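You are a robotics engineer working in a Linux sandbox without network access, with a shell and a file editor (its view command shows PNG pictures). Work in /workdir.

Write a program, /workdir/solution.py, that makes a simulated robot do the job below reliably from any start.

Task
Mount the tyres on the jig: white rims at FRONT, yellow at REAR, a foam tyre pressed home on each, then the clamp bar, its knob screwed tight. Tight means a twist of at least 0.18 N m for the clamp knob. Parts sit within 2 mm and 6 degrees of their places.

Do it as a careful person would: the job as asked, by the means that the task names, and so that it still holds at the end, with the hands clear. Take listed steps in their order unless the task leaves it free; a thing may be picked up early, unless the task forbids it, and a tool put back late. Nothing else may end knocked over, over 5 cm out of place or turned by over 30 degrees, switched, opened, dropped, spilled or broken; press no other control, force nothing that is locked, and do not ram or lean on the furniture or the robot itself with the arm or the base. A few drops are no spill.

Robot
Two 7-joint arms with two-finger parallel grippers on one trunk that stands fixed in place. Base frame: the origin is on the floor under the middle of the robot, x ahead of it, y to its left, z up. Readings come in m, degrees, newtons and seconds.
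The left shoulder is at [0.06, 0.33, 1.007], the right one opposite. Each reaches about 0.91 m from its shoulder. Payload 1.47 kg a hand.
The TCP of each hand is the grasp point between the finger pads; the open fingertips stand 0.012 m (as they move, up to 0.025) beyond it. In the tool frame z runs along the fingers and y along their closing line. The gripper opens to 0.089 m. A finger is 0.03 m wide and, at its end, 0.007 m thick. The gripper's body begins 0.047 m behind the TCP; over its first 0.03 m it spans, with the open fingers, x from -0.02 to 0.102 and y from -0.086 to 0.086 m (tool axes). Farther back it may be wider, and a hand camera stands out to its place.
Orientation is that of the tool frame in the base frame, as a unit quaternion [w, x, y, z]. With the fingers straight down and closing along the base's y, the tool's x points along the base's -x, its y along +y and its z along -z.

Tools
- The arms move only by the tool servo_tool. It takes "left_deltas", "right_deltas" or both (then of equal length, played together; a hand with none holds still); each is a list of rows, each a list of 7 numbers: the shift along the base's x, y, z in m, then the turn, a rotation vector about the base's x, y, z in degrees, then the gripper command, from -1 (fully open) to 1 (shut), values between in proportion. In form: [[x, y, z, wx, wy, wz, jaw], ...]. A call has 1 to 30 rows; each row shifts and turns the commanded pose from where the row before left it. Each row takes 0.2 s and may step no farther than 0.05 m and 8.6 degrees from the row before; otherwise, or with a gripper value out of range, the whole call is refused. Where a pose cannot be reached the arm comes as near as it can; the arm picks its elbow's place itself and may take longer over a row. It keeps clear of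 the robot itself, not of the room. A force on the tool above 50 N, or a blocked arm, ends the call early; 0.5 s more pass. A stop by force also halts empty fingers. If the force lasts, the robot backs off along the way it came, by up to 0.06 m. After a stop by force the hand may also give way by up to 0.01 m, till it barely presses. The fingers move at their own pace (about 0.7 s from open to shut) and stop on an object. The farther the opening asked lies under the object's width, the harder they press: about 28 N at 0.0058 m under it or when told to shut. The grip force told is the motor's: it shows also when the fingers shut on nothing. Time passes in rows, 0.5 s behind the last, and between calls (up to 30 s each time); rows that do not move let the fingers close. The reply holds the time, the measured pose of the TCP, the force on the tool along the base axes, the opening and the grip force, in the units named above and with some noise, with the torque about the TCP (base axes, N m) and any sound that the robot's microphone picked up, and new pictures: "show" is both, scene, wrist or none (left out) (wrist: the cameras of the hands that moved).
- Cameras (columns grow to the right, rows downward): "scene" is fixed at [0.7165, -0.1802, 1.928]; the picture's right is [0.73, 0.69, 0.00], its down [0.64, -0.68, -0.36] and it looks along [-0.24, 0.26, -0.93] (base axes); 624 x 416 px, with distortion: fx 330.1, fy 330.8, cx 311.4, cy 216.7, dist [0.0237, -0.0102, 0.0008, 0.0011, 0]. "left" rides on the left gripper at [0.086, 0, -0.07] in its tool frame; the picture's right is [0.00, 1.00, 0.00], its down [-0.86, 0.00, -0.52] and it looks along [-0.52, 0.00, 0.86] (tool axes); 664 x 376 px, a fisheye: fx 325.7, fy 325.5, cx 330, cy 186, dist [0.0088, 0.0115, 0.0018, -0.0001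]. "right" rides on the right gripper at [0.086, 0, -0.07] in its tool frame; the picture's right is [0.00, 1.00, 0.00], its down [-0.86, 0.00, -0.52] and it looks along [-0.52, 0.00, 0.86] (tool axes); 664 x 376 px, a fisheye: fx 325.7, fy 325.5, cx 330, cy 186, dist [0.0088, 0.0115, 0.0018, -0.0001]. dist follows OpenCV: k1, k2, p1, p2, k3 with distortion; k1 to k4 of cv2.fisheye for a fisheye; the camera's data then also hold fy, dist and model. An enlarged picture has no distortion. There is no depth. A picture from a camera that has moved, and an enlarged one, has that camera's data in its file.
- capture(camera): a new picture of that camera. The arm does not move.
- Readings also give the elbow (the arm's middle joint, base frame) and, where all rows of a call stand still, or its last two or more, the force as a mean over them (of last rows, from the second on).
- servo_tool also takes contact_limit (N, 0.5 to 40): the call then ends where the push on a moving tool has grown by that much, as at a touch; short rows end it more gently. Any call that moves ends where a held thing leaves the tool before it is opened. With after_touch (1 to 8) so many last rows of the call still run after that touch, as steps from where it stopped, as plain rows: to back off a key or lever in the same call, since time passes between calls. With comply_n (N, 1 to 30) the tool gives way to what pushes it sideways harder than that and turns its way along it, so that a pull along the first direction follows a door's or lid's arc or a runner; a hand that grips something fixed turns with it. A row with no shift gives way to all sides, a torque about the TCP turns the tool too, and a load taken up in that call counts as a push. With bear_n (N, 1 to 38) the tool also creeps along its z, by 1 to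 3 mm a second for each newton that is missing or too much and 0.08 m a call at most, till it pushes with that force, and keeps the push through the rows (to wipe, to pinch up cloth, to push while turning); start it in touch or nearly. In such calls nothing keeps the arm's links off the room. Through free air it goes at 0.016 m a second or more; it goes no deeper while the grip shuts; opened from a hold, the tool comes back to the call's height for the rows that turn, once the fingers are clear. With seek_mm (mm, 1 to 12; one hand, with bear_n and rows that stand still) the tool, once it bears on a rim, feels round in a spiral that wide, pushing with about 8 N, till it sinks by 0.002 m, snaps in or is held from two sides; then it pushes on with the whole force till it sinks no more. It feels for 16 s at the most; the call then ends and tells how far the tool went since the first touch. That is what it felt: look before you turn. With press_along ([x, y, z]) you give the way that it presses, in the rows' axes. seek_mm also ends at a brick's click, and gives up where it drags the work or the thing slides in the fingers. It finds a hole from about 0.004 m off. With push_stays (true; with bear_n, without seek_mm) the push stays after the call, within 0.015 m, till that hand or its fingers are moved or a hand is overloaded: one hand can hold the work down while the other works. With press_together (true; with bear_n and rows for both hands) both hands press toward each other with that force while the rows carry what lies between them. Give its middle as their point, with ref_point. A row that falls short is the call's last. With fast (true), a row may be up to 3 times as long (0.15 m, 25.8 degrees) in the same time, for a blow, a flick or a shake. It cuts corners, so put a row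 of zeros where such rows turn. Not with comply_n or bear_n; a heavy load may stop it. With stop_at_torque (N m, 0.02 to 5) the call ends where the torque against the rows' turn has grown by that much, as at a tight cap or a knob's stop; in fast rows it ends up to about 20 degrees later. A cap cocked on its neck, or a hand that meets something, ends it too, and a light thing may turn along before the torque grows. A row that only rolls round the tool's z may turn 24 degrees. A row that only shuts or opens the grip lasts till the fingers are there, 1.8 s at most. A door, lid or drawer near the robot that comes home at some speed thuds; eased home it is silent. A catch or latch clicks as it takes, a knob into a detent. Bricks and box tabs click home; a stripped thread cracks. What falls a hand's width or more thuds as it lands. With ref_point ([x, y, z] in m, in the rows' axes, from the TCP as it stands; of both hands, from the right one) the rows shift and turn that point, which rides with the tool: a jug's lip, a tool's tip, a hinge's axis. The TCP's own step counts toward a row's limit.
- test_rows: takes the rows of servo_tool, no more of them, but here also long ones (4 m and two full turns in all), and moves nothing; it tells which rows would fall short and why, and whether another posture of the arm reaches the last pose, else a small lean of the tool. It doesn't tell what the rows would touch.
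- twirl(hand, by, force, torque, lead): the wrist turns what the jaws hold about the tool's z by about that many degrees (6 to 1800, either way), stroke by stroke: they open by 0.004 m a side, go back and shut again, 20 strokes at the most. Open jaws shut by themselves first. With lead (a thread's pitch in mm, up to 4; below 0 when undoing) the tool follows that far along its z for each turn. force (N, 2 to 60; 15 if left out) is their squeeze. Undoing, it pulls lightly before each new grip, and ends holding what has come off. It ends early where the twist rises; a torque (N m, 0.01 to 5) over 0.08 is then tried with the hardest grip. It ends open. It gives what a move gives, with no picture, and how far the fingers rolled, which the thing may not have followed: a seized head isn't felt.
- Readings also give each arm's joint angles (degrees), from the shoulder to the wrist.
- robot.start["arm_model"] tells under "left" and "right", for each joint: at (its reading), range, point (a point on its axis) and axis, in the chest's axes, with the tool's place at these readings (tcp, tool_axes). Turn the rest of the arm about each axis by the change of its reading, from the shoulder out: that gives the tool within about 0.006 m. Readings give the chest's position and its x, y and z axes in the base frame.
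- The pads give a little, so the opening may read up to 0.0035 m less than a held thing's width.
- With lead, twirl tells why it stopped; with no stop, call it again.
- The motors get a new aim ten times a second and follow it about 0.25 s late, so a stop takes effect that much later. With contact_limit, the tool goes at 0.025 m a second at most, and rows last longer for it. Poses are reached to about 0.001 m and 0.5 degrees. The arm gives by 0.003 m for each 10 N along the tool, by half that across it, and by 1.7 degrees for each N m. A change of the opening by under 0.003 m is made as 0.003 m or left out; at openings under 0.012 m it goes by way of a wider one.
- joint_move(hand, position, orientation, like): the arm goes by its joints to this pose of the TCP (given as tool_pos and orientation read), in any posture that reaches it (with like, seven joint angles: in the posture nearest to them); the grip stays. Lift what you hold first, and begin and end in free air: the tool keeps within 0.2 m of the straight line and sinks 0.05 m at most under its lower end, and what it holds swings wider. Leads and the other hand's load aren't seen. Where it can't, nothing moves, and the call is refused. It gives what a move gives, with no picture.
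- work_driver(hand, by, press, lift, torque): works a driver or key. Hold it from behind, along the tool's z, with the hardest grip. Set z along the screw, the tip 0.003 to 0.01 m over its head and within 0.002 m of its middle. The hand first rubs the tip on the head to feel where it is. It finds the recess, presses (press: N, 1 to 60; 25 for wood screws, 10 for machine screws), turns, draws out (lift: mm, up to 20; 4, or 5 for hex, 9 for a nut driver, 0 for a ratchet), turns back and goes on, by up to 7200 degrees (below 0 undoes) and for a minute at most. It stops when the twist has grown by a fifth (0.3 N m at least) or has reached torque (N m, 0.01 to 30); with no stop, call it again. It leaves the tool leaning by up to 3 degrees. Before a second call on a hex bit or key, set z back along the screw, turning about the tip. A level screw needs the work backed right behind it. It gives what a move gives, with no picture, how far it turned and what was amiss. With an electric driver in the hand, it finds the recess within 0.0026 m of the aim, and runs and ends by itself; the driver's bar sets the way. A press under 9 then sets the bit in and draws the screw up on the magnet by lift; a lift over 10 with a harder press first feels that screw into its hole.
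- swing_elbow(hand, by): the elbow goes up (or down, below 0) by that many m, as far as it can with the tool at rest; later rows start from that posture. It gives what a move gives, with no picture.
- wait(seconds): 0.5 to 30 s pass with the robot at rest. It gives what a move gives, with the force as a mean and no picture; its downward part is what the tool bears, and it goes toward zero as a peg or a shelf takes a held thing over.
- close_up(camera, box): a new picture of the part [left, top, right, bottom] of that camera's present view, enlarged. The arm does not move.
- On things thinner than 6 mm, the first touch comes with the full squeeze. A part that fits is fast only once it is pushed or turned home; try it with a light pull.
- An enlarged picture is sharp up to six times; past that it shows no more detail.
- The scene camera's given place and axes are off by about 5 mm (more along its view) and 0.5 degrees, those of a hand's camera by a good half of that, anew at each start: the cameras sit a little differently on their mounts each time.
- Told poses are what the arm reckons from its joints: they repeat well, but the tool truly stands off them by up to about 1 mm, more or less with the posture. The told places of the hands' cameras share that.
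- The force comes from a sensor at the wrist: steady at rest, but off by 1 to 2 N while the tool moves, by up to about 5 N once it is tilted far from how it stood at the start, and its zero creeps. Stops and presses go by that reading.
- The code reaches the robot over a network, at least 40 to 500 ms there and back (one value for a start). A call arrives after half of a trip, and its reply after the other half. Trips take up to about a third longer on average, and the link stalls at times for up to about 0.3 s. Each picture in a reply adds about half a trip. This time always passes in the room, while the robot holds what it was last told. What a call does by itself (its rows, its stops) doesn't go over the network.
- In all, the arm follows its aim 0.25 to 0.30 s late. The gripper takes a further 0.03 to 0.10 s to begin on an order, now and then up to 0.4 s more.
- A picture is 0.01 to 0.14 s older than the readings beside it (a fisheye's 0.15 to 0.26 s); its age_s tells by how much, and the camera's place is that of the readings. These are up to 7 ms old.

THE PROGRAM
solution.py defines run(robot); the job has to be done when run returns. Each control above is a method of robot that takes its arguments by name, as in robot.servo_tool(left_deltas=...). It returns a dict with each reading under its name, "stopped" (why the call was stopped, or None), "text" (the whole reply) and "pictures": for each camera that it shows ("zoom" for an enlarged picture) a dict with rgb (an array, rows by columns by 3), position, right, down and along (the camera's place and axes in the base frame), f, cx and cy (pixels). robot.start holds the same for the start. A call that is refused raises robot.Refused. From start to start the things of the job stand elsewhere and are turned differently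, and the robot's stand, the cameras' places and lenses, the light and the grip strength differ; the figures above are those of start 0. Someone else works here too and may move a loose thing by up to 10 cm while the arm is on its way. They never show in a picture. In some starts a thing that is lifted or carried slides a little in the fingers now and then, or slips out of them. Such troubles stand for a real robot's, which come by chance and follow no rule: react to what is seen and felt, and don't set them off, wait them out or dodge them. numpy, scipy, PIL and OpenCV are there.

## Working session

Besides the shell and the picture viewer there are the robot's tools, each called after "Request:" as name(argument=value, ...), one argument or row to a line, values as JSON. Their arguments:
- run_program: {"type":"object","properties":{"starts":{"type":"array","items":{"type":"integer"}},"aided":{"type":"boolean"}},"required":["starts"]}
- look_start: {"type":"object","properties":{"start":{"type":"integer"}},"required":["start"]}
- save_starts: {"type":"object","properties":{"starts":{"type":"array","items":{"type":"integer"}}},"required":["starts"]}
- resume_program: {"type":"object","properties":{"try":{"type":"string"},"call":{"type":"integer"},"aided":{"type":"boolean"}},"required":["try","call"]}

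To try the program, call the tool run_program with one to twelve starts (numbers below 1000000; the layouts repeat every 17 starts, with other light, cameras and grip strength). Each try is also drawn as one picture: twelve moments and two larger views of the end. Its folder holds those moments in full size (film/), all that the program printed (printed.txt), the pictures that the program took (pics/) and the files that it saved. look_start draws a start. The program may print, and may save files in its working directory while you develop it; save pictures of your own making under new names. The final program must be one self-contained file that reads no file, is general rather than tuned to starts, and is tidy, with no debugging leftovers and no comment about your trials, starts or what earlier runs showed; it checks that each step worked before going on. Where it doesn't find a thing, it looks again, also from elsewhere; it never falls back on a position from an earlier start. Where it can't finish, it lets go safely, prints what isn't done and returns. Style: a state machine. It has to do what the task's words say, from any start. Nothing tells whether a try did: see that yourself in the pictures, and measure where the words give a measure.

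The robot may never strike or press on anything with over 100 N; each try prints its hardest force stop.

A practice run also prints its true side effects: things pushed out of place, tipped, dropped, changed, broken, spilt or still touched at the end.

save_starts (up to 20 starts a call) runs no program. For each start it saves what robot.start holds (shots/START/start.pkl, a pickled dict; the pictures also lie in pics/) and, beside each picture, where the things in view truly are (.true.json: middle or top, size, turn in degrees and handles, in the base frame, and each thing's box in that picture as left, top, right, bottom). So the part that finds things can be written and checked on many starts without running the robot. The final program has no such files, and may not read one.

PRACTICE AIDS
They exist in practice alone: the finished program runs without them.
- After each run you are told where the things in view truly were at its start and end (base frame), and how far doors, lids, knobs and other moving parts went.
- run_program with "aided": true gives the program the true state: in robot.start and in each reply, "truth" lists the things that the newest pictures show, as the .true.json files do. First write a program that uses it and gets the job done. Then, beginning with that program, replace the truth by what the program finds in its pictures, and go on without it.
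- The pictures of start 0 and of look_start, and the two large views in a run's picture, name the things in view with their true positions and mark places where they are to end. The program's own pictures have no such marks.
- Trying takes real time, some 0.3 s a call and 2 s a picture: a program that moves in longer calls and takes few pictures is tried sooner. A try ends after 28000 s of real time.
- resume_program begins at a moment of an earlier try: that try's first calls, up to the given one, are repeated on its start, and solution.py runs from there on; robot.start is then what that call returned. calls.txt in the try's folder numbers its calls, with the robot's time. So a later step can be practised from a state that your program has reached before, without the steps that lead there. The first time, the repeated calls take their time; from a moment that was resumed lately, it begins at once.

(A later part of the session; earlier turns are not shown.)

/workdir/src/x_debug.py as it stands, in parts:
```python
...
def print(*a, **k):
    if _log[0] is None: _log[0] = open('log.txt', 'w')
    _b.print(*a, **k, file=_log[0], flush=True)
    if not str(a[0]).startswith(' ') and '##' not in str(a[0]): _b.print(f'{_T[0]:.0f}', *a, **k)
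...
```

Request:
run_program(
  starts=[17,19,21,22,23,24,25,26,28,29,31,32],
)

```text
start 17: the program ran to its end; ended at 573 s after 300 calls; force stops 0; side effects: none; picture: runs/020_start17/film.png
truly, at the start (base frame, m): white rim middle [0.728, 0.291, 0.833], turned -61.0 degrees; white rim middle [0.549, 0.392, 0.833], turned -36.0 degrees; yellow rim middle [0.699, 0.4, 0.833], turned -54.0 degrees; yellow rim middle [0.601, 0.232, 0.833], turned -20.0 degrees; clamp bar middle [0.53, 0.062, 0.825], turned -92.0 degrees; foam tyre middle [0.6, -0.137, 0.832], turned -97.0 degrees; foam tyre middle [0.545, -0.243, 0.832], turned -89.0 degrees; foam tyre middle [0.688, -0.162, 0.832], turned -82.0 degrees; foam tyre middle [0.683, -0.3, 0.832], turned -84.0 degrees; clamp knob middle [0.593, 0.076, 0.83], turned 35.0 degrees
truly, at the end (base frame, m): white rim middle [0.685, 0.126, 0.845], turned -30.0 degrees; white rim middle [0.685, 0.204, 0.845], turned -30.0 degrees; yellow rim middle [0.685, 0.034, 0.845], turned -30.0 degrees; yellow rim middle [0.685, -0.044, 0.845], turned -90.0 degrees; clamp bar middle [0.685, 0.08, 0.863], turned -90.0 degrees; foam tyre middle [0.685, 0.204, 0.846], turned -99.0 degrees; foam tyre middle [0.685, 0.034, 0.846], turned -88.0 degrees; foam tyre middle [0.685, 0.126, 0.846], turned -82.0 degrees; foam tyre middle [0.685, -0.044, 0.846], turned -85.0 degrees; clamp knob middle [0.685, 0.08, 0.878], turned -3.0 degrees
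truly, parts that move: charger start key slides from 0 (shut) to 2 (open) mm: -0 at the start, -0 to -0 on the way, -0 at the end; charger current dial turns from 0 (shut) to 90 (open) degrees: 0 at the start, 0 to 0 on the way, 0 at the end; front left steering knuckle turns from -18 (shut) to 18 (open) degrees: -0 at the start, -0 to -0 on the way, -0 at the end; front left suspension arm turns from 0 (shut) to 4 (open) degrees: -0 at the start, -0 to -0 on the way, -0 at the end; front right suspension arm turns from 0 (shut) to 4 (open) degrees: -0 at the start, -0 to -0 on the way, -0 at the end; front right steering knuckle turns from -18 (shut) to 18 (open) degrees: -0 at the start, -0 to -0 on the way, -0 at the end
219 GRASP: the foam tyre is not between the fingers
573 All parts are mounted.

start 19: the program ran to its end; ended at 600 s after 302 calls; force stops 0; side effects: none; picture: runs/020_start19/film.png
truly, at the start (base frame, m): white rim middle [0.655, 0.282, 0.833], turned -73.0 degrees; white rim middle [0.532, 0.388, 0.833], turned -54.0 degrees; yellow rim middle [0.645, 0.368, 0.833], turned -77.0 degrees; yellow rim middle [0.561, 0.276, 0.833], turned -34.0 degrees; clamp bar middle [0.475, 0.083, 0.825], turned -91.0 degrees; foam tyre middle [0.525, -0.15, 0.832], turned 176.0 degrees; foam tyre middle [0.539, -0.241, 0.832], turned -97.0 degrees; foam tyre middle [0.627, -0.136, 0.832], turned -77.0 degrees; foam tyre middle [0.664, -0.277, 0.832], turned 157.0 degrees; clamp knob middle [0.557, 0.148, 0.83], turned -109.0 degrees; receiver cover middle [0.505, 0.673, 0.752], turned -85.0 degrees
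truly, at the end (base frame, m): white rim middle [0.635, 0.126, 0.845], turned -90.0 degrees; white rim middle [0.635, 0.204, 0.845], turned -30.0 degrees; yellow rim middle [0.635, -0.044, 0.845], turned -90.0 degrees; yellow rim middle [0.635, 0.034, 0.845], turned -30.0 degrees; clamp bar middle [0.635, 0.079, 0.863], turned -90.0 degrees; foam tyre middle [0.635, 0.204, 0.846], turned 176.0 degrees; foam tyre middle [0.635, 0.034, 0.846], turned -99.0 degrees; foam tyre middle [0.635, 0.126, 0.846], turned -100.0 degrees; foam tyre middle [0.635, -0.044, 0.846], turned 160.0 degrees; clamp knob middle [0.635, 0.08, 0.878], turned -144.0 degrees; receiver cover middle [0.505, 0.673, 0.752], turned -85.0 degrees
truly, parts that move: charger start key slides from 0 (shut) to 2 (open) mm: -0 at the start, -0 to -0 on the way, -0 at the end; charger current dial turns from 0 (shut) to 90 (open) degrees: 0 at the start, 0 to 0 on the way, 0 at the end; front left steering knuckle turns from -18 (shut) to 18 (open) degrees: -0 at the start, -0 to -0 on the way, -0 at the end; front left suspension arm turns from 0 (shut) to 4 (open) degrees: -0 at the start, -0 to -0 on the way, -0 at the end; front right suspension arm turns from 0 (shut) to 4 (open) degrees: -0 at the start, -0 to -0 on the way, -0 at the end; front right steering knuckle turns from -18 (shut) to 18 (open) degrees: -0 at the start, -0 to -0 on the way, -0 at the end
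132 GRASP: the yellow rim is not between the fingers
343 CARRY: the left arm was stopped in row 8 (left hand): the held thing left the tool; the commanded pose is now the measured one
600 All parts are mounted.

start 21: the program ran to its end; ended at 650 s after 286 calls; force stops 0; side effects: none; picture: runs/020_start21/film.png
truly, at the start (base frame, m): white rim middle [0.635, 0.333, 0.833], turned -66.0 degrees; white rim middle [0.542, 0.472, 0.833], turned -58.0 degrees; yellow rim middle [0.673, 0.442, 0.833], turned -103.0 degrees; yellow rim middle [0.503, 0.365, 0.833], turned -30.0 degrees; clamp bar middle [0.48, 0.124, 0.825], turned -94.0 degrees; foam tyre middle [0.48, -0.103, 0.832], turned -91.0 degrees; foam tyre middle [0.497, -0.237, 0.832], turned 31.0 degrees; foam tyre middle [0.6, -0.111, 0.832], turned -65.0 degrees; foam tyre middle [0.661, -0.208, 0.832], turned -103.0 degrees; clamp knob middle [0.55, 0.194, 0.83], turned -154.0 degrees
truly, at the end (base frame, m): white rim middle [0.635, 0.176, 0.845], turned -90.0 degrees; white rim middle [0.635, 0.254, 0.845], turned -30.0 degrees; yellow rim middle [0.635, 0.006, 0.845], turned -90.0 degrees; yellow rim middle [0.635, 0.084, 0.845], turned -30.0 degrees; clamp bar middle [0.635, 0.13, 0.863], turned -90.0 degrees; foam tyre middle [0.635, 0.254, 0.846], turned -97.0 degrees; foam tyre middle [0.635, 0.084, 0.846], turned 32.0 degrees; foam tyre middle [0.635, 0.176, 0.846], turned -65.0 degrees; foam tyre middle [0.635, 0.006, 0.846], turned -104.0 degrees; clamp knob middle [0.635, 0.13, 0.878], turned 173.0 degrees; red plug middle [0.565, -0.693, 0.826], turned -90.0 degrees
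truly, parts that move: charger start key slides from 0 (shut) to 2 (open) mm: -0 at the start, -0 to -0 on the way, -0 at the end; charger current dial turns from 0 (shut) to 90 (open) degrees: 0 at the start, 0 to 0 on the way, 0 at the end; front left suspension arm turns from 0 (shut) to 4 (open) degrees: -0 at the start, -0 to -0 on the way, -0 at the end; front right steering knuckle turns from -18 (shut) to 18 (open) degrees: -0 at the start, -0 to -0 on the way, -0 at the end; front right suspension arm turns from 0 (shut) to 4 (open) degrees: -0 at the start, -0 to -0 on the way, -0 at the end; front left steering knuckle turns from -18 (shut) to 18 (open) degrees: -0 at the start, -0 to -0 on the way, -0 at the end
650 All parts are mounted.

start 22: the program ran to its end; ended at 672 s after 279 calls; force stops 0; side effects: none; picture: runs/020_start22/film.png
truly, at the start (base frame, m): white rim middle [0.457, 0.034, 0.833], turned -102.0 degrees; white rim middle [0.411, 0.24, 0.833], turned -60.0 degrees; yellow rim middle [0.571, 0.237, 0.833], turned -97.0 degrees; yellow rim middle [0.415, 0.147, 0.833], turned -55.0 degrees; clamp bar middle [0.373, -0.078, 0.825], turned -90.0 degrees; foam tyre middle [0.413, -0.311, 0.832], turned -83.0 degrees; foam tyre middle [0.447, -0.441, 0.832], turned -89.0 degrees; foam tyre middle [0.498, -0.274, 0.832], turned -179.0 degrees; foam tyre middle [0.547, -0.439, 0.832], turned 156.0 degrees; clamp knob middle [0.446, -0.075, 0.83], turned -97.0 degrees; lid middle [0.72, 0.22, 0.983], turned -90.0 degrees
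truly, at the end (base frame, m): white rim middle [0.535, -0.024, 0.845], turned -150.0 degrees; white rim middle [0.535, 0.054, 0.845], turned -30.0 degrees; yellow rim middle [0.535, -0.194, 0.845], turned -90.0 degrees; yellow rim middle [0.535, -0.116, 0.845], turned -30.0 degrees; clamp bar middle [0.535, -0.07, 0.863], turned -90.0 degrees; foam tyre middle [0.535, 0.054, 0.846], turned -84.0 degrees; foam tyre middle [0.535, -0.024, 0.846], turned -83.0 degrees; foam tyre middle [0.535, -0.116, 0.846], turned -179.0 degrees; foam tyre middle [0.535, -0.194, 0.846], turned 156.0 degrees; clamp knob middle [0.535, -0.07, 0.878], turned -130.0 degrees; receiver cover middle [0.405, 0.523, 0.752], turned -85.0 degrees; hump battery middle [0.48, 0.523, 0.749], turned -84.0 degrees; radio receiver middle [0.415, 0.623, 0.748], turned -98.0 degrees; servo middle [0.565, 0.494, 0.762], turned -102.0 degrees; servo middle [0.565, 0.566, 0.762], turned -82.0 degrees
truly, parts that move: front left steering knuckle turns from -18 (shut) to 18 (open) degrees: -0 at the start, -0 to -0 on the way, -0 at the end; front left suspension arm turns from 0 (shut) to 4 (open) degrees: -0 at the start, -0 to -0 on the way, -0 at the end; front left tie rod turns from -20 (shut) to 20 (open) degrees: 0 at the start, 0 to 0 on the way, 0 at the end; front right suspension arm turns from 0 (shut) to 4 (open) degrees: -0 at the start, -0 to -0 on the way, -0 at the end; front belt pulley turns from 0 (shut) to 360 (open) degrees: 1.4 at the start, 1.4 to 1.4 on the way, 1.4 at the end; front right steering knuckle turns from -18 (shut) to 18 (open) degrees: -0 at the start, -0 to -0 on the way, -0 at the end
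671 All parts are mounted.

start 23: the program ran to its end; ended at 737 s after 318 calls; force stops 0; side effects: none; picture: runs/020_start23/film.png
truly, at the start (base frame, m): white rim middle [0.629, 0.196, 0.833], turned -84.0 degrees; white rim middle [0.507, 0.297, 0.833], turned -79.0 degrees; yellow rim middle [0.634, 0.33, 0.833], turned -40.0 degrees; yellow rim middle [0.545, 0.101, 0.833], turned -26.0 degrees; clamp bar middle [0.478, -0.025, 0.825], turned -88.0 degrees; foam tyre middle [0.517, -0.261, 0.832], turned -92.0 degrees; foam tyre middle [0.537, -0.361, 0.832], turned -72.0 degrees; foam tyre middle [0.68, -0.23, 0.832], turned -77.0 degrees; foam tyre middle [0.685, -0.351, 0.832], turned -91.0 degrees; clamp knob middle [0.554, -0.017, 0.83], turned -93.0 degrees
truly, at the end (base frame, m): white rim middle [0.635, 0.026, 0.845], turned -90.0 degrees; white rim middle [0.635, 0.104, 0.845], turned -90.0 degrees; yellow rim middle [0.635, -0.144, 0.845], turned -30.0 degrees; yellow rim middle [0.635, -0.066, 0.845], turned -30.0 degrees; clamp bar middle [0.635, -0.02, 0.863], turned -90.0 degrees; foam tyre middle [0.635, 0.104, 0.846], turned -92.0 degrees; foam tyre middle [0.635, 0.026, 0.846], turned -71.0 degrees; foam tyre middle [0.635, -0.144, 0.846], turned -78.0 degrees; foam tyre middle [0.635, -0.066, 0.846], turned -91.0 degrees; clamp knob middle [0.635, -0.02, 0.878], turned -129.0 degrees; receiver cover middle [0.505, 0.573, 0.752], turned -85.0 degrees; hump battery middle [0.58, 0.573, 0.749], turned -84.0 degrees
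truly, parts that move: charger start key slides from 0 (shut) to 2 (open) mm: -0 at the start, -0 to -0 on the way, -0 at the end; charger current dial turns from 0 (shut) to 90 (open) degrees: 0 at the start, 0 to 0 on the way, 0 at the end; front left steering knuckle turns from -18 (shut) to 18 (open) degrees: -0 at the start, -0 to -0 on the way, -0 at the end; front left suspension arm turns from 0 (shut) to 4 (open) degrees: -0 at the start, -0 to -0 on the way, -0 at the end; front right suspension arm turns from 0 (shut) to 4 (open) degrees: -0 at the start, -0 to -0 on the way, -0 at the end; front right steering knuckle turns from -18 (shut) to 18 (open) degrees: -0 at the start, -0 to -0 on the way, -0 at the end
737 All parts are mounted.

start 24: the program ran to its end; ended at 469 s after 233 calls; force stops 0; side effects: none; picture: runs/020_start24/film.png
truly, at the start (base frame, m): white rim middle [0.633, 0.178, 0.833], turned -106.0 degrees; white rim middle [0.441, 0.297, 0.833], turned -60.0 degrees; yellow rim middle [0.614, 0.289, 0.833], turned -70.0 degrees; yellow rim middle [0.54, 0.201, 0.833], turned -23.0 degrees; clamp bar middle [0.427, 0.02, 0.825], turned -89.0 degrees; foam tyre middle [0.465, -0.258, 0.832], turned -90.0 degrees; foam tyre middle [0.493, -0.389, 0.832], turned -87.0 degrees; foam tyre middle [0.552, -0.238, 0.832], turned 104.0 degrees; foam tyre middle [0.575, -0.359, 0.832], turned -95.0 degrees; clamp knob middle [0.489, 0.073, 0.83], turned -116.0 degrees
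truly, at the end (base frame, m): white rim middle [0.585, 0.026, 0.845], turned -90.0 degrees; white rim middle [0.585, 0.104, 0.845], turned -90.0 degrees; yellow rim middle [0.585, -0.144, 0.845], turned -90.0 degrees; yellow rim middle [0.585, -0.066, 0.845], turned -30.0 degrees; clamp bar middle [0.645, -0.02, 0.831], turned -90.0 degrees; foam tyre middle [0.585, 0.104, 0.846], turned -90.0 degrees; foam tyre middle [0.585, 0.026, 0.846], turned -87.0 degrees; foam tyre middle [0.585, -0.066, 0.846], turned 106.0 degrees; foam tyre middle [0.585, -0.144, 0.846], turned -94.0 degrees; clamp knob middle [0.489, 0.073, 0.83], turned -116.0 degrees; receiver cover middle [0.455, 0.573, 0.752], turned -85.0 degrees; hump battery middle [0.53, 0.573, 0.749], turned -84.0 degrees; radio receiver middle [0.465, 0.673, 0.748], turned -98.0 degrees
truly, parts that move: charger current dial turns from 0 (shut) to 90 (open) degrees: 0 at the start, 0 to 0 on the way, 0 at the end; front left steering knuckle turns from -18 (shut) to 18 (open) degrees: -0 at the start, -0 to -0 on the way, -0 at the end; front left suspension arm turns from 0 (shut) to 4 (open) degrees: -0 at the start, -0 to -0 on the way, -0 at the end; front right suspension arm turns from 0 (shut) to 4 (open) degrees: -0 at the start, -0 to -0 on the way, -0 at the end; front right steering knuckle turns from -18 (shut) to 18 (open) degrees: -0 at the start, -0 to -0 on the way, -0 at the end; front left tie rod turns from -20 (shut) to 20 (open) degrees: 0 at the start, 0 to 0 on the way, 0 at the end
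383 SEAT: the left arm was stopped in row 1 (left hand): the held thing left the tool; the commanded pose is now the measured one
461 no loose clamp bar is to be found
469 Not done: clamp bar on the wheels; clamp knob on the stud

start 25: the program ran to its end; ended at 626 s after 314 calls; force stops 0; side effects: none; picture: runs/020_start25/film.png
truly, at the start (base frame, m): white rim middle [0.604, 0.356, 0.833], turned -100.0 degrees; white rim middle [0.492, 0.456, 0.833], turned -74.0 degrees; yellow rim middle [0.606, 0.459, 0.833], turned -61.0 degrees; yellow rim middle [0.518, 0.333, 0.833], turned -40.0 degrees; clamp bar middle [0.419, 0.057, 0.825], turned -87.0 degrees; foam tyre middle [0.504, -0.118, 0.832], turned -82.0 degrees; foam tyre middle [0.5, -0.238, 0.832], turned -107.0 degrees; foam tyre middle [0.61, -0.077, 0.832], turned -53.0 degrees; foam tyre middle [0.624, -0.216, 0.832], turned -76.0 degrees; clamp knob middle [0.504, 0.024, 0.83], turned -62.0 degrees; lid middle [0.77, 0.42, 0.983], turned -90.0 degrees
truly, at the end (base frame, m): white rim middle [0.585, 0.176, 0.845], turned -90.0 degrees; white rim middle [0.585, 0.254, 0.845], turned -90.0 degrees; yellow rim middle [0.585, 0.006, 0.845], turned -30.0 degrees; yellow rim middle [0.585, 0.084, 0.845], turned -30.0 degrees; clamp bar middle [0.585, 0.13, 0.863], turned -90.0 degrees; foam tyre middle [0.585, 0.254, 0.846], turned -82.0 degrees; foam tyre middle [0.585, 0.084, 0.846], turned -112.0 degrees; foam tyre middle [0.585, 0.176, 0.846], turned -52.0 degrees; foam tyre middle [0.585, 0.006, 0.846], turned -75.0 degrees; clamp knob middle [0.585, 0.13, 0.878], turned -97.0 degrees; red plug middle [0.515, -0.693, 0.826], turned -90.0 degrees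; receiver cover middle [0.455, 0.723, 0.752], turned -85.0 degrees
truly, parts that move: charger start key slides from 0 (shut) to 2 (open) mm: -0 at the start, -0 to -0 on the way, -0 at the end; charger current dial turns from 0 (shut) to 90 (open) degrees: 0 at the start, 0 to 0 on the way, 0 at the end; front left steering knuckle turns from -18 (shut) to 18 (open) degrees: -0 at the start, -0 to -0 on the way, -0 at the end; front left suspension arm turns from 0 (shut) to 4 (open) degrees: -0 at the start, -0 to -0 on the way, -0 at the end; front right suspension arm turns from 0 (shut) to 4 (open) degrees: -0 at the start, -0 to -0 on the way, -0 at the end; front right steering knuckle turns from -18 (shut) to 18 (open) degrees: -0 at the start, -0 to -0 on the way, -0 at the end; front left tie rod turns from -20 (shut) to 20 (open) degrees: 0 at the start, 0 to 0 on the way, 0 at the end; front belt pulley turns from 0 (shut) to 360 (open) degrees: 1.4 at the start, 1.4 to 1.4 on the way, 1.4 at the end
626 All parts are mounted.

start 26: the program ran to its end; ended at 636 s after 312 calls; force stops 0; side effects: none; picture: runs/020_start26/film.png
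truly, at the start (base frame, m): white rim middle [0.582, 0.209, 0.833], turned -81.0 degrees; white rim middle [0.481, 0.282, 0.833], turned -53.0 degrees; yellow rim middle [0.602, 0.328, 0.833], turned -68.0 degrees; yellow rim middle [0.49, 0.195, 0.833], turned -38.0 degrees; clamp bar middle [0.426, -0.034, 0.825], turned -87.0 degrees; foam tyre middle [0.504, -0.156, 0.832], turned -116.0 degrees; foam tyre middle [0.472, -0.301, 0.832], turned -121.0 degrees; foam tyre middle [0.627, -0.225, 0.832], turned -103.0 degrees; foam tyre middle [0.608, -0.325, 0.832], turned -61.0 degrees; clamp knob middle [0.509, 0.073, 0.83], turned -59.0 degrees; lid middle [0.77, 0.27, 0.983], turned -90.0 degrees
truly, at the end (base frame, m): white rim middle [0.585, 0.104, 0.845], turned -90.0 degrees; white rim middle [0.585, 0.026, 0.845], turned -30.0 degrees; yellow rim middle [0.585, -0.144, 0.845], turned -90.0 degrees; yellow rim middle [0.585, -0.066, 0.845], turned -30.0 degrees; clamp bar middle [0.585, -0.019, 0.863], turned -90.0 degrees; foam tyre middle [0.585, -0.144, 0.846], turned -56.0 degrees; foam tyre middle [0.585, 0.104, 0.846], turned -128.0 degrees; foam tyre middle [0.585, -0.066, 0.846], turned -101.0 degrees; foam tyre middle [0.585, 0.026, 0.846], turned -62.0 degrees; clamp knob middle [0.585, -0.02, 0.878], turned -176.0 degrees; receiver cover middle [0.455, 0.573, 0.752], turned -85.0 degrees; hump battery middle [0.53, 0.573, 0.749], turned -84.0 degrees; radio receiver middle [0.465, 0.673, 0.748], turned -98.0 degrees
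truly, parts that move: charger start key slides from 0 (shut) to 2 (open) mm: -0 at the start, -0 to -0 on the way, -0 at the end; charger current dial turns from 0 (shut) to 90 (open) degrees: 0 at the start, 0 to 0 on the way, 0 at the end; front left suspension arm turns from 0 (shut) to 4 (open) degrees: -0 at the start, -0 to -0 on the way, -0 at the end; front right suspension arm turns from 0 (shut) to 4 (open) degrees: -0 at the start, -0 to -0 on the way, -0 at the end; front right steering knuckle turns from -18 (shut) to 18 (open) degrees: -0 at the start, -0 to -0 on the way, -0 at the end
82 GRASP: the white rim is not between the fingers
636 All parts are mounted.

start 28: the program ran to its end; ended at 717 s after 326 calls; force stops 0; side effects: none; picture: runs/020_start28/film.png
truly, at the start (base frame, m): white rim middle [0.69, 0.355, 0.833], turned -86.0 degrees; white rim middle [0.59, 0.433, 0.833], turned -57.0 degrees; yellow rim middle [0.689, 0.449, 0.833], turned -52.0 degrees; yellow rim middle [0.595, 0.338, 0.833], turned -45.0 degrees; clamp bar middle [0.524, 0.192, 0.825], turned -89.0 degrees; foam tyre middle [0.538, -0.111, 0.832], turned -77.0 degrees; foam tyre middle [0.581, -0.229, 0.832], turned -106.0 degrees; foam tyre middle [0.706, -0.075, 0.832], turned -59.0 degrees; foam tyre middle [0.685, -0.188, 0.832], turned -82.0 degrees; clamp knob middle [0.608, 0.105, 0.83], turned -81.0 degrees
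truly, at the end (base frame, m): white rim middle [0.685, 0.254, 0.845], turned -90.0 degrees; white rim middle [0.685, 0.176, 0.845], turned -30.0 degrees; yellow rim middle [0.685, 0.006, 0.845], turned -30.0 degrees; yellow rim middle [0.685, 0.084, 0.845], turned -30.0 degrees; clamp bar middle [0.685, 0.131, 0.863], turned -90.0 degrees; foam tyre middle [0.685, 0.254, 0.846], turned -78.0 degrees; foam tyre middle [0.685, 0.176, 0.846], turned -106.0 degrees; foam tyre middle [0.685, 0.006, 0.846], turned -58.0 degrees; foam tyre middle [0.685, 0.084, 0.846], turned -82.0 degrees; clamp knob middle [0.685, 0.13, 0.878], turned -129.0 degrees
truly, parts that move: charger current dial turns from 0 (shut) to 90 (open) degrees: 0 at the start, 0 to 0 on the way, 0 at the end; front left steering knuckle turns from -18 (shut) to 18 (open) degrees: -0 at the start, -0 to -0 on the way, -0 at the end; front left suspension arm turns from 0 (shut) to 4 (open) degrees: -0 at the start, -0 to -0 on the way, -0 at the end; front right suspension arm turns from 0 (shut) to 4 (open) degrees: -0 at the start, -0 to -0 on the way, -0 at the end; front right steering knuckle turns from -18 (shut) to 18 (open) degrees: -0 at the start, -0 to -0 on the way, -0 at the end
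717 All parts are mounted.

start 29: the program ran to its end; ended at 571 s after 294 calls; force stops 0; side effects: none; picture: runs/020_start29/film.png
truly, at the start (base frame, m): white rim middle [0.544, 0.228, 0.833], turned -61.0 degrees; white rim middle [0.423, 0.344, 0.833], turned -55.0 degrees; yellow rim middle [0.584, 0.336, 0.833], turned -35.0 degrees; yellow rim middle [0.447, 0.22, 0.833], turned -23.0 degrees; clamp bar middle [0.377, 0.025, 0.825], turned -89.0 degrees; foam tyre middle [0.446, -0.196, 0.832], turned -89.0 degrees; foam tyre middle [0.422, -0.319, 0.832], turned 42.0 degrees; foam tyre middle [0.582, -0.216, 0.832], turned -98.0 degrees; foam tyre middle [0.548, -0.346, 0.832], turned -84.0 degrees; clamp knob middle [0.455, 0.124, 0.83], turned -80.0 degrees; lid middle [0.72, 0.32, 0.983], turned -90.0 degrees
truly, at the end (base frame, m): white rim middle [0.535, 0.076, 0.845], turned -90.0 degrees; white rim middle [0.535, 0.154, 0.845], turned -30.0 degrees; yellow rim middle [0.535, -0.094, 0.845], turned -30.0 degrees; yellow rim middle [0.535, -0.016, 0.845], turned -30.0 degrees; clamp bar middle [0.536, 0.029, 0.863], turned -90.0 degrees; foam tyre middle [0.535, 0.076, 0.846], turned -89.0 degrees; foam tyre middle [0.535, 0.154, 0.846], turned 43.0 degrees; foam tyre middle [0.535, -0.094, 0.846], turned -98.0 degrees; foam tyre middle [0.535, -0.016, 0.846], turned -83.0 degrees; clamp knob middle [0.535, 0.03, 0.878], turned -119.0 degrees; receiver cover middle [0.405, 0.623, 0.752], turned -85.0 degrees; hump battery middle [0.48, 0.623, 0.749], turned -84.0 degrees; wheel nut middle [0.658, -0.532, 0.85], turned -57.0 degrees; front foam wheel middle [0.666, -0.527, 0.85], turned -57.0 degrees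; front left steering knuckle middle [0.674, -0.522, 0.85], turned to -0.0 degrees (shut -18.0, open 18.0); servo middle [0.565, 0.594, 0.762], turned -102.0 degrees
truly, parts that move: front left steering knuckle turns from -18 (shut) to 18 (open) degrees: -0 at the start, -0 to -0 on the way, -0 at the end; charger start key slides from 0 (shut) to 2 (open) mm: -0 at the start, -0 to -0 on the way, -0 at the end; charger current dial turns from 0 (shut) to 90 (open) degrees: 0 at the start, 0 to 0 on the way, 0 at the end; front left suspension arm turns from 0 (shut) to 4 (open) degrees: -0 at the start, -0 to -0 on the way, -0 at the end; front right suspension arm turns from 0 (shut) to 4 (open) degrees: -0 at the start, -0 to -0 on the way, -0 at the end; front right steering knuckle turns from -18 (shut) to 18 (open) degrees: -0 at the start, -0 to -0 on the way, -0 at the end
193 GRASP: the foam tyre is not between the fingers
571 All parts are mounted.

start 31: the program ran to its end; ended at 671 s after 299 calls; force stops 0; side effects: none; picture: runs/020_start31/film.png
truly, at the start (base frame, m): white rim middle [0.645, 0.297, 0.833], turned -82.0 degrees; white rim middle [0.497, 0.404, 0.833], turned -43.0 degrees; yellow rim middle [0.588, 0.385, 0.833], turned -82.0 degrees; yellow rim middle [0.542, 0.298, 0.833], turned -73.0 degrees; clamp bar middle [0.468, 0.107, 0.825], turned -93.0 degrees; foam tyre middle [0.501, -0.148, 0.832], turned -86.0 degrees; foam tyre middle [0.512, -0.261, 0.832], turned -63.0 degrees; foam tyre middle [0.639, -0.144, 0.832], turned -62.0 degrees; foam tyre middle [0.641, -0.272, 0.832], turned -57.0 degrees; clamp knob middle [0.559, -0.006, 0.83], turned -142.0 degrees
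truly, at the end (base frame, m): white rim middle [0.635, 0.126, 0.845], turned -89.0 degrees; white rim middle [0.635, 0.204, 0.845], turned -30.0 degrees; yellow rim middle [0.635, -0.044, 0.845], turned -90.0 degrees; yellow rim middle [0.635, 0.034, 0.845], turned -90.0 degrees; clamp bar middle [0.636, 0.079, 0.863], turned -90.0 degrees; foam tyre middle [0.635, 0.204, 0.846], turned -86.0 degrees; foam tyre middle [0.635, 0.126, 0.846], turned -66.0 degrees; foam tyre middle [0.635, -0.044, 0.846], turned -62.0 degrees; foam tyre middle [0.635, 0.034, 0.846], turned -51.0 degrees; clamp knob middle [0.635, 0.08, 0.878], turned 106.0 degrees; receiver cover middle [0.505, 0.673, 0.752], turned -85.0 degrees
truly, parts that move: charger start key slides from 0 (shut) to 2 (open) mm: -0 at the start, -0 to -0 on the way, -0 at the end; charger current dial turns from 0 (shut) to 90 (open) degrees: 0 at the start, 0 to 0 on the way, 0 at the end; front left steering knuckle turns from -18 (shut) to 18 (open) degrees: -0 at the start, -0 to -0 on the way, -0 at the end; front left suspension arm turns from 0 (shut) to 4 (open) degrees: -0 at the start, -0 to -0 on the way, -0 at the end; front right suspension arm turns from 0 (shut) to 4 (open) degrees: -0 at the start, -0 to -0 on the way, -0 at the end; front right steering knuckle turns from -18 (shut) to 18 (open) degrees: -0 at the start, -0 to -0 on the way, -0 at the end
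305 CARRY: the right arm was stopped in row 5 (right hand): the held thing left the tool; the commanded pose is now the measured one
670 All parts are mounted.

start 32: the program ran to its end; ended at 649 s after 302 calls; force stops 0; side effects: none; picture: runs/020_start32/film.png
truly, at the start (base frame, m): white rim middle [0.714, 0.233, 0.833], turned -100.0 degrees; white rim middle [0.572, 0.357, 0.833], turned -59.0 degrees; yellow rim middle [0.674, 0.342, 0.833], turned -79.0 degrees; yellow rim middle [0.585, 0.228, 0.833], turned -33.0 degrees; clamp bar middle [0.518, -0.019, 0.825], turned -91.0 degrees; foam tyre middle [0.581, -0.183, 0.832], turned -86.0 degrees; foam tyre middle [0.593, -0.308, 0.832], turned -76.0 degrees; foam tyre middle [0.68, -0.173, 0.832], turned -109.0 degrees; foam tyre middle [0.704, -0.285, 0.832], turned -80.0 degrees; clamp knob middle [0.605, -0.071, 0.83], turned -108.0 degrees; red plug middle [0.615, -0.793, 0.826], turned -90.0 degrees
truly, at the end (base frame, m): white rim middle [0.685, 0.076, 0.845], turned -90.0 degrees; white rim middle [0.685, 0.154, 0.845], turned -30.0 degrees; yellow rim middle [0.685, -0.094, 0.845], turned -90.0 degrees; yellow rim middle [0.685, -0.016, 0.845], turned -30.0 degrees; clamp bar middle [0.684, 0.031, 0.863], turned -90.0 degrees; foam tyre middle [0.685, 0.154, 0.846], turned -94.0 degrees; foam tyre middle [0.685, 0.076, 0.846], turned -76.0 degrees; foam tyre middle [0.685, -0.016, 0.846], turned -109.0 degrees; foam tyre middle [0.685, -0.094, 0.846], turned -80.0 degrees; clamp knob middle [0.685, 0.03, 0.878], turned -145.0 degrees; receiver cover middle [0.555, 0.623, 0.752], turned -85.0 degrees
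truly, parts that move: charger start key slides from 0 (shut) to 2 (open) mm: -0 at the start, -0 to -0 on the way, -0 at the end; charger current dial turns from 0 (shut) to 90 (open) degrees: 0 at the start, 0 to 0 on the way, 0 at the end; front left suspension arm turns from 0 (shut) to 4 (open) degrees: -0 at the start, -0 to -0 on the way, -0 at the end; front right suspension arm turns from 0 (shut) to 4 (open) degrees: -0 at the start, -0 to -0 on the way, -0 at the end; front right steering knuckle turns from -18 (shut) to 18 (open) degrees: -0 at the start, -0 to -0 on the way, -0 at the end; front belt pulley turns from 0 (shut) to 360 (open) degrees: 1.4 at the start, 1.4 to 1.4 on the way, 1.4 at the end; front left steering knuckle turns from -18 (shut) to 18 (open) degrees: -0 at the start, -0 to -0 on the way, -0 at the end
649 All parts are mounted.
```

```bash
cd /workdir; for s in 19 24 31; do echo == $s; n=$(grep -n 'left the tool' runs/020_start$s/log.txt | head -1| cut -d: -f1); sed -n "$((n-8)),$((n+14))p" runs/020_start$s/log.txt | cut -c1-220; done
```

```text
== 19
  SIGHT clamp bar 0.98 at [473.3  82.3 822.5] ang [ -0.3   0.3 -90.4] d [ 0.  -0.7  1.2] [-0.4  0.   0. ]
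332 ## GRASP clamp bar on the wheels
     334.4 l [473.7  83.  921.8] h-90.8 l0.6 F[ 0.2  0.  -0.2] Tz-0.01 op29.6 g0.0  
     338.2 l [473.7  83.1 849.8] h-90.3 l0.3 F[0.2 0.1 0. ] Tz0.01 op29.6 g0.0  
  SIGHT clamp bar 0.92 at [473.4  82.1 822.1] ang [  0.2   0.3 -90.4] d [ 0.  -0.2 -0.4] [ 0.5  0.1 -0. ]
     339.9 l [473.6  83.2 850. ] h-90.3 l0.4 F[0.2 0.2 0.2] Tz-0.04 op21.8 g27.7  
340 ## CARRY clamp bar on the wheels
     341.1 l [473.2  82.1 921.4] h-90.2 l0.4 F[ 0.1  0.2 -2. ] Tz0.00 op21.8 g27.9  
     343.2 l [633.5  79.9 922.3] h-90.2 l0.2 F[ 0.2  0.  -0.2] Tz0.01 op9.6 g0.0 stopped in row 8 (left hand): the held thing left the tool; the commanded pose is now the measured one 
CARRY: the left arm was stopped in row 8 (left hand): the held thing left the tool; the commanded pose is now the measured one
343 ## RECOVER clamp bar on the wheels
     344.6 l [633.5  79.9 922.2] h-90.2 l0.2 F[ 0.2  0.  -0.2] Tz0.00 op29.6 g0.2  
     345.7 l [633.4  79.9 922.2] h-90.2 l0.2 F[ 0.3  0.  -0.1] Tz0.00 op29.6 g0.1  
346 ## SURVEY clamp bar on the wheels
     348.9 l [ 496.5   79.1 1135.7] h-0.1 l31.0 F[0.1 0.4 0. ] Tz-0.04 op29.6 g0.0  
  LOOSE [('clamp knob', [555.0, 148.0, 823.0]), ('clamp bar', [696.0, 79.0, 821.0])]
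349 ## CHOOSE clamp bar on the wheels
  PLAN left cost 6.6 part [696.1  79.5 820.5] lean 0 h -90>-90
349 ## APPROACH clamp bar on the wheels
     354.7 l [695.9  78.8 922.6] h-89.6 l0.2 F[ 0.1  0.1 -0.1] Tz0.00 op29.6 g0.1  
  SIGHT clamp bar 0.98 at [696.3  78.1 823. ] ang [ -0.2  -0.1 -90. ] d [ 0.2 -1.4  2.5] [-0.2  0.  -0.1]
355 ## GRASP clamp bar on the wheels
     358.6 l [696.   77.9 921.2] h-90.2 l0.2 F[0.1 0.  0. ] Tz0.00 op29.6 g0.1  
== 24
     374.1 l [426.2  21.1 850.5] h-89.0 l0.3 F[0.7 0.  1.3] Tz-0.04 op22.0 g27.9  
374 ## CARRY clamp bar on the wheels
     375.5 l [425.3  20.2 921.8] h-88.5 l0.1 F[ 0.2 -0.2 -1.4] Tz0.00 op22.0 g27.6  
     377.9 l [583.3 -18.9 922.3] h-90.2 l0.2 F[ 0.2 -0.3 -1.4] Tz0.01 op22.0 g27.8  
  SIGHT clamp bar 0.90 at [581.4 -19.8 891.9] ang [  0.4   0.5 -90.2] d [-1.8 -0.4 -2.2] [-0.1  0.2 -0.2]
  GOAL n8 [-0.5 -0.3  0.2] -0.06
  HELD left clamp bar [0.9 1.8 3.4] [-0.3 -0.4  0. ]
378 ## SEAT clamp bar on the wheels
     382.8 l [583.1 -18.8 921.9] h-90.2 l0.2 F[ 0.2 -0.1 -0.3] Tz-0.01 op9.3 g0.0 stopped in row 1 (left hand): the held thing left the tool; the commanded pose is now the measured one 
SEAT: the left arm was stopped in row 1 (left hand): the held thing left the tool; the commanded pose is now the measured one
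383 ## RECOVER clamp bar on the wheels
     384.6 l [582.8 -18.6 921.7] h-90.2 l0.2 F[ 0.2 -0.1 -0.3] Tz0.01 op30.4 g0.1  
     385.8 l [582.8 -18.7 922.8] h-90.2 l0.2 F[-0.2 -0.1  0.3] Tz-0.01 op30.4 g0.0  
386 ## SURVEY clamp bar on the wheels
     390.4 l [ 319.8  470.7 1100.3] h-30.0 l0.0 F[ 0.3 -0.3 -0.2] Tz0.00 op30.4 g0.0  
     393.9 r [ 442.5  -17.1 1137. ] h-0.1 l30.9 F[ 0.2 -0.8  0.1] Tz0.06 op69.6 g0.0  
     399.6 r [ 319.8 -469.4 1100.3] h30.3 l0.1 F[0.8 0.5 0.6] Tz0.00 op69.6 g0.0  
     402.1 l [ 446.3  262.5 1135.7] h-0.4 l30.7 F[-0.4  0.2  1.4] Tz0.01 op30.4 g0.1  
     406.6 l [ 319.9  470.  1100.5] h-29.4 l0.5 F[ 0.4  0.  -0.2] Tz0.00 op30.4 g0.1  
     409.0 r [ 443.4 -298.  1137.7] h-0.2 l31.2 F[ 0.4 -0.8  0.5] Tz0.06 op69.6 g0.0  
     413.5 r [ 319.9 -470.7 1100.3] h30.1 l0.0 F[0.3 0.1 0.2] Tz0.01 op69.6 g0.1  
     416.7 l [ 526.   123.6 1135.7] h-0.3 l30.7 F[-0.6 -0.2  1.4] Tz0.04 op30.4 g0.2  
     422.6 l [ 320.4  470.6 1100.3] h-30.0 l0.3 F[ 0.2 -0.1  0.1] Tz0.00 op30.4 g0.0  
== 31
  SIGHT foam tyre 0.83 at [ 640.1 -273.1  819.7] ang [ 0.3 -0.1 -0. ] d [-0.7 -0.5  0.5] [0.1 0.2 0.1]
292 ## GRASP foam tyre on the REAR inner rim
     295.3 r [ 640.2 -273.5  917.2] h89.9 l0.1 F[0.3 0.1 0.1] Tz0.00 op70.1 g0.1  
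     299.4 r [ 639.8 -274.   843.7] h90.3 l0.4 F[0.2 0.1 0.3] Tz0.01 op70.1 g0.1  
  SIGHT foam tyre 0.79 at [ 640.2 -273.1  820. ] ang [ 0.4  0.  -0. ] d [0.1 0.  0.3] [0.1 0.1 0. ]
     301.7 r [ 639.8 -274.   843.9] h90.4 l0.5 F[0.2 0.  0.3] Tz0.00 op62.1 g28.1  
302 ## CARRY foam tyre on the REAR inner rim
     303.1 r [ 640.2 -272.3  917.5] h89.8 l0.2 F[0.3 0.2 0. ] Tz0.00 op62.1 g27.8  
     305.1 r [ 634.1 -137.3  916.8] h89.8 l0.2 F[ 0.4 -0.1  0.1] Tz0.01 op49.9 g0.0 stopped in row 5 (right hand): the held thing left the tool; the commanded pose is now the measured one 
CARRY: the right arm was stopped in row 5 (right hand): the held thing left the tool; the commanded pose is now the measured one
305 ## RECOVER foam tyre on the REAR inner rim
     306.8 r [ 634.2 -137.2  917. ] h89.8 l0.2 F[0.4 0.1 0.2] Tz0.01 op70.1 g0.1  
     308.1 r [ 634.2 -137.2  917. ] h89.8 l0.2 F[0.4 0.  0.1] Tz0.00 op70.1 g0.0  
308 ## SURVEY foam tyre on the REAR inner rim
     311.5 r [ 496.  -201.8 1138.8] h-0.1 l31.1 F[ 0.1  0.1 -0.2] Tz-0.01 op70.1 g0.0  
  LOOSE [('foam tyre', [638.0, -144.0, 820.0]), ('clamp knob', [559.0, -7.0, 821.0]), ('clamp bar', [467.0, 106.0, 821.0]), ('foam tyre', [635.0, -211.0, 819.0])]
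312 ## CHOOSE foam tyre on the REAR inner rim
  PLAN right cost 1.4 part [ 634.6 -211.4  819.2] lean 0 h 90>90
312 ## APPROACH foam tyre on the REAR inner rim
     317.7 r [ 634.4 -212.3  916.5] h90.2 l0.6 F[ 0.1 -0.2 -0.1] Tz-0.01 op70.1 g0.0  
  SIGHT foam tyre 0.80 at [ 633.5 -210.5  819.5] ang [ 0.3 -0.1  0. ] d [-1.1  0.9  0.2] [0.3 0.1 0. ]
318 ## GRASP foam tyre on the REAR inner rim
     320.9 r [ 633.3 -209.8  917.3] h90.2 l0.4 F[0.3 0.1 0. ] Tz0.00 op70.1 g0.1  
```

View /workdir/runs/020_start24/film.png

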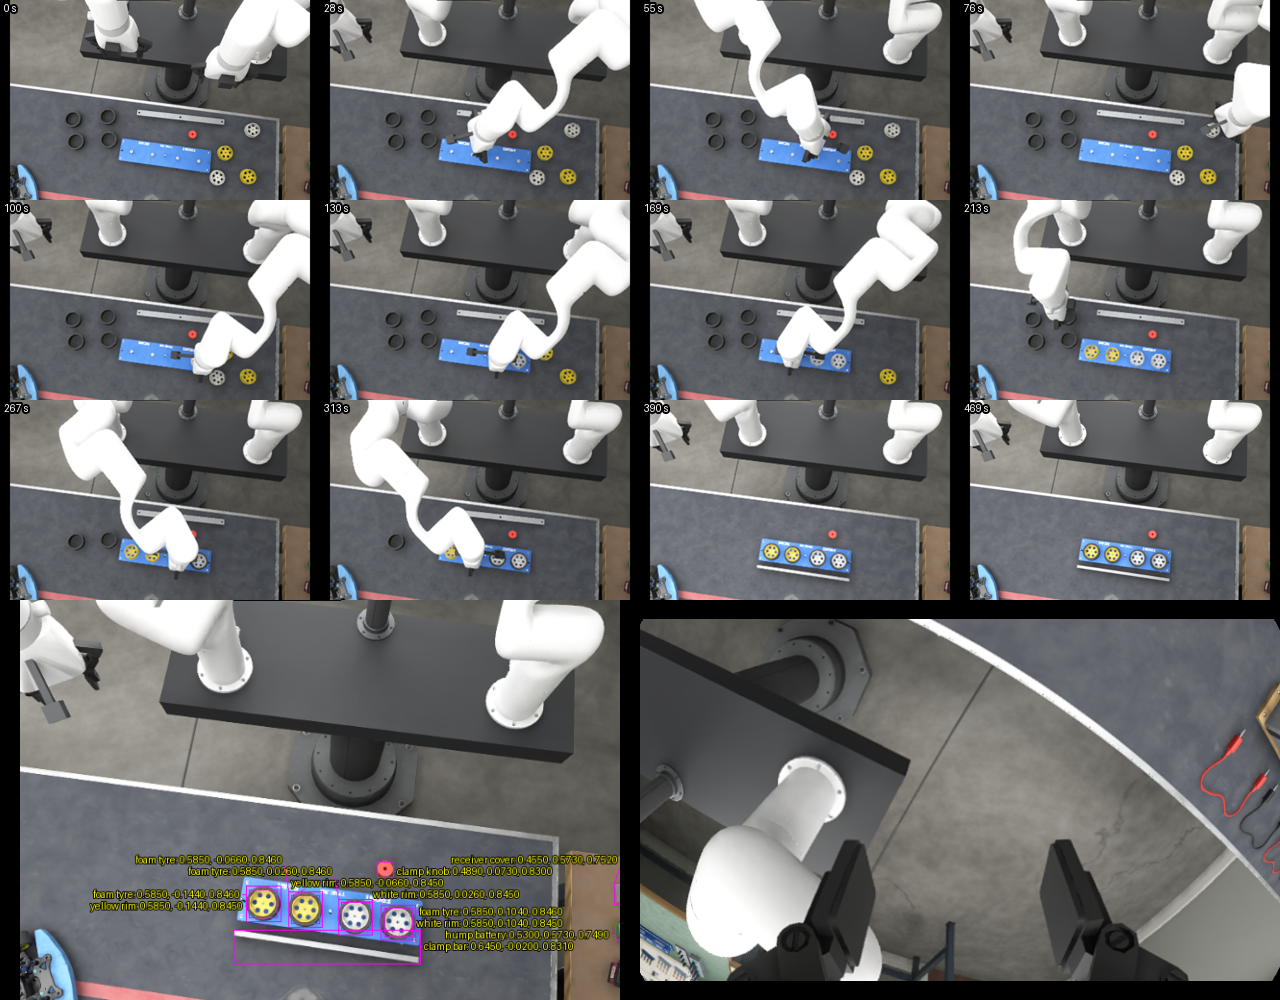

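```bash
cd /workdir; python3 -c "import mujoco" 2>&1 | tail -1; cat > st1.py <<'E'
import sys,glob,re,numpy as np,collections
np.set_printoptions(precision=2,suppress=True,linewidth=170)
nums=lambda s:[float(x) for x in re.findall(r'-?\d+\.?\d*',s)]
S=collections.defaultdict(list); G=collections.defaultdict(list); retry=0; C=collections.defaultdict(list); H=collections.defaultdict(list); tw=[]
for d in sorted(glob.glob(sys.argv[1]+'*')):
    st=None; last=None; prev=None; T=[]
    for l in open(d+'/log.txt'):
        if '##' in l:
            st=l.split()[2]; ng=0
            if st=='RELEASE' and T: tw.append((d[-7:],len(T),np.round(T[-4:],2).tolist(),round(np.mean(T[-4:]),2))); T=[]
        if 'SIGHT' in l:
            n=l.split()[2]; v=nums(l); S[st,n].append(v[0]); last=v
            if st in('CARRY','SEAT') and (np.abs(v[7:10]).max()>3 or np.abs(v[10:12]).max()>2.5): print(d[-7:],st,l.strip())
        if 'GAP' in l and st=='SEAT':
            n=l.split()[2]; G[n].append(nums(l)[:3]); ng+=1
            if ng>1: print(d[-7:],'RETRY',n,ng)
        if 'TWIST' in l:
            v=nums(l)[0]
            T.append(v)
        if 'HELD' in l: H[l.split()[3]].append(nums(l))
for k in sorted(S): print(k,len(S[k]),np.percentile(S[k],[0,10,50]))
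for k in G: a=np.array(G[k]); print('GAP',k,a.mean(0),a.std(0),a.min(0),a.max(0))
for k in H: a=np.array(H[k]); print('HELD',k,a.mean(0),a.std(0))
for t in tw: print(t)
E
python3 st1.py runs/020_
```

```text
start22 SEAT SIGHT foam tyre 0.75 at [535.3  52.4 855.3] ang [-1.4  0.1  0.1] d [ 0.1 -0.5 -5.7] [-1.5  0.1  0.1]
start29 RETRY tyre 2
start31 CARRY SIGHT clamp bar 0.89 at [632.4  79.6 892.2] ang [ 0.9  1.7 90.1] d [-2.   1.  -3.5] [0.6 1.5 0.4]
('APPROACH', 'bar') 13 [0.91 0.94 0.97]
('APPROACH', 'knob') 11 [0.87 0.88 0.93]
('APPROACH', 'rim') 52 [0.04 0.92 0.96]
('APPROACH', 'tyre') 53 [0.02 0.69 0.79]
('CARRY', 'bar') 12 [0.8  0.81 0.9 ]
('CARRY', 'knob') 11 [0.76 0.77 0.8 ]
('CARRY', 'rim') 48 [0.57 0.81 0.89]
('CARRY', 'tyre') 48 [0.66 0.69 0.81]
('CHECK', 'bar') 11 [0.64 0.66 0.67]
('CHECK', 'knob') 11 [0.82 0.84 0.88]
('CHECK', 'rim') 48 [0.88 0.89 0.93]
('CHECK', 'tyre') 48 [0.67 0.73 0.81]
('GRASP', 'bar') 13 [0.85 0.92 0.98]
('GRASP', 'knob') 11 [0.83 0.85 0.88]
('GRASP', 'rim') 50 [0.04 0.87 0.94]
('GRASP', 'tyre') 51 [0.02 0.66 0.76]
('SEAT', 'bar') 11 [0.79 0.84 0.87]
('SEAT', 'knob') 11 [0.75 0.75 0.8 ]
('SEAT', 'rim') 48 [0.83 0.85 0.91]
('SEAT', 'tyre') 49 [0.67 0.72 0.81]
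GAP rim [ 0.45  0.44 -0.22] [0.35 0.24 0.31] [-0.6 -0.1 -1. ] [1.3 0.9 0.4]
GAP tyre [1.78 0.63 0.24] [2.69 0.34 0.45] [ 0.8 -0.2 -0.9] [20.3  1.4  0.9]
GAP bar [ 0.39  0.12 -0.39] [0.49 0.27 0.17] [-0.4 -0.3 -0.7] [ 0.9  0.6 -0.2]
GAP knob [5.49 0.18 0.34] [0.26 0.25 0.6 ] [ 5.  -0.3 -0.8] [5.8 0.7 1.6]
HELD rim [-0.1  -0.1   0.12  0.04 -0.06 -0.07] [0.63 1.06 0.74 0.3  0.28 1.2 ]
HELD tyre [-0.09 -0.12  0.02  0.05 -0.07  0.03] [0.6  1.21 0.85 0.32 0.34 0.97]
HELD bar [-0.43  0.23  1.38 -0.44 -0.76  0.  ] [0.93 1.16 1.26 0.68 0.47 0.13]
HELD knob [-1.28  0.09  1.6   0.08  0.24 -0.04] [1.11 1.07 1.09 0.57 0.45 0.14]
('start17', 23, [0.37, -0.01, 0.32, 0.4], np.float64(0.27))
('start19', 26, [0.34, -0.0, 0.3, 0.23], np.float64(0.22))
('start21', 23, [0.34, 0.26, 0.23, 0.32], np.float64(0.29))
('start22', 22, [0.23, 0.31, 0.24, 0.27], np.float64(0.26))
('start23', 44, [0.31, 0.13, 0.12, 0.29], np.float64(0.21))
('start25', 44, [0.3, 0.28, 0.22, 0.29], np.float64(0.27))
('start26', 35, [0.28, 0.18, -0.0, 0.34], np.float64(0.2))
('start28', 38, [0.26, 0.23, 0.23, 0.3], np.float64(0.25))
('start29', 22, [0.32, 0.44, 0.2, 0.3], np.float64(0.31))
('start31', 23, [0.35, -0.03, 0.35, 0.2], np.float64(0.22))
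('start32', 32, [0.36, 0.2, 0.23, 0.36], np.float64(0.29))
```

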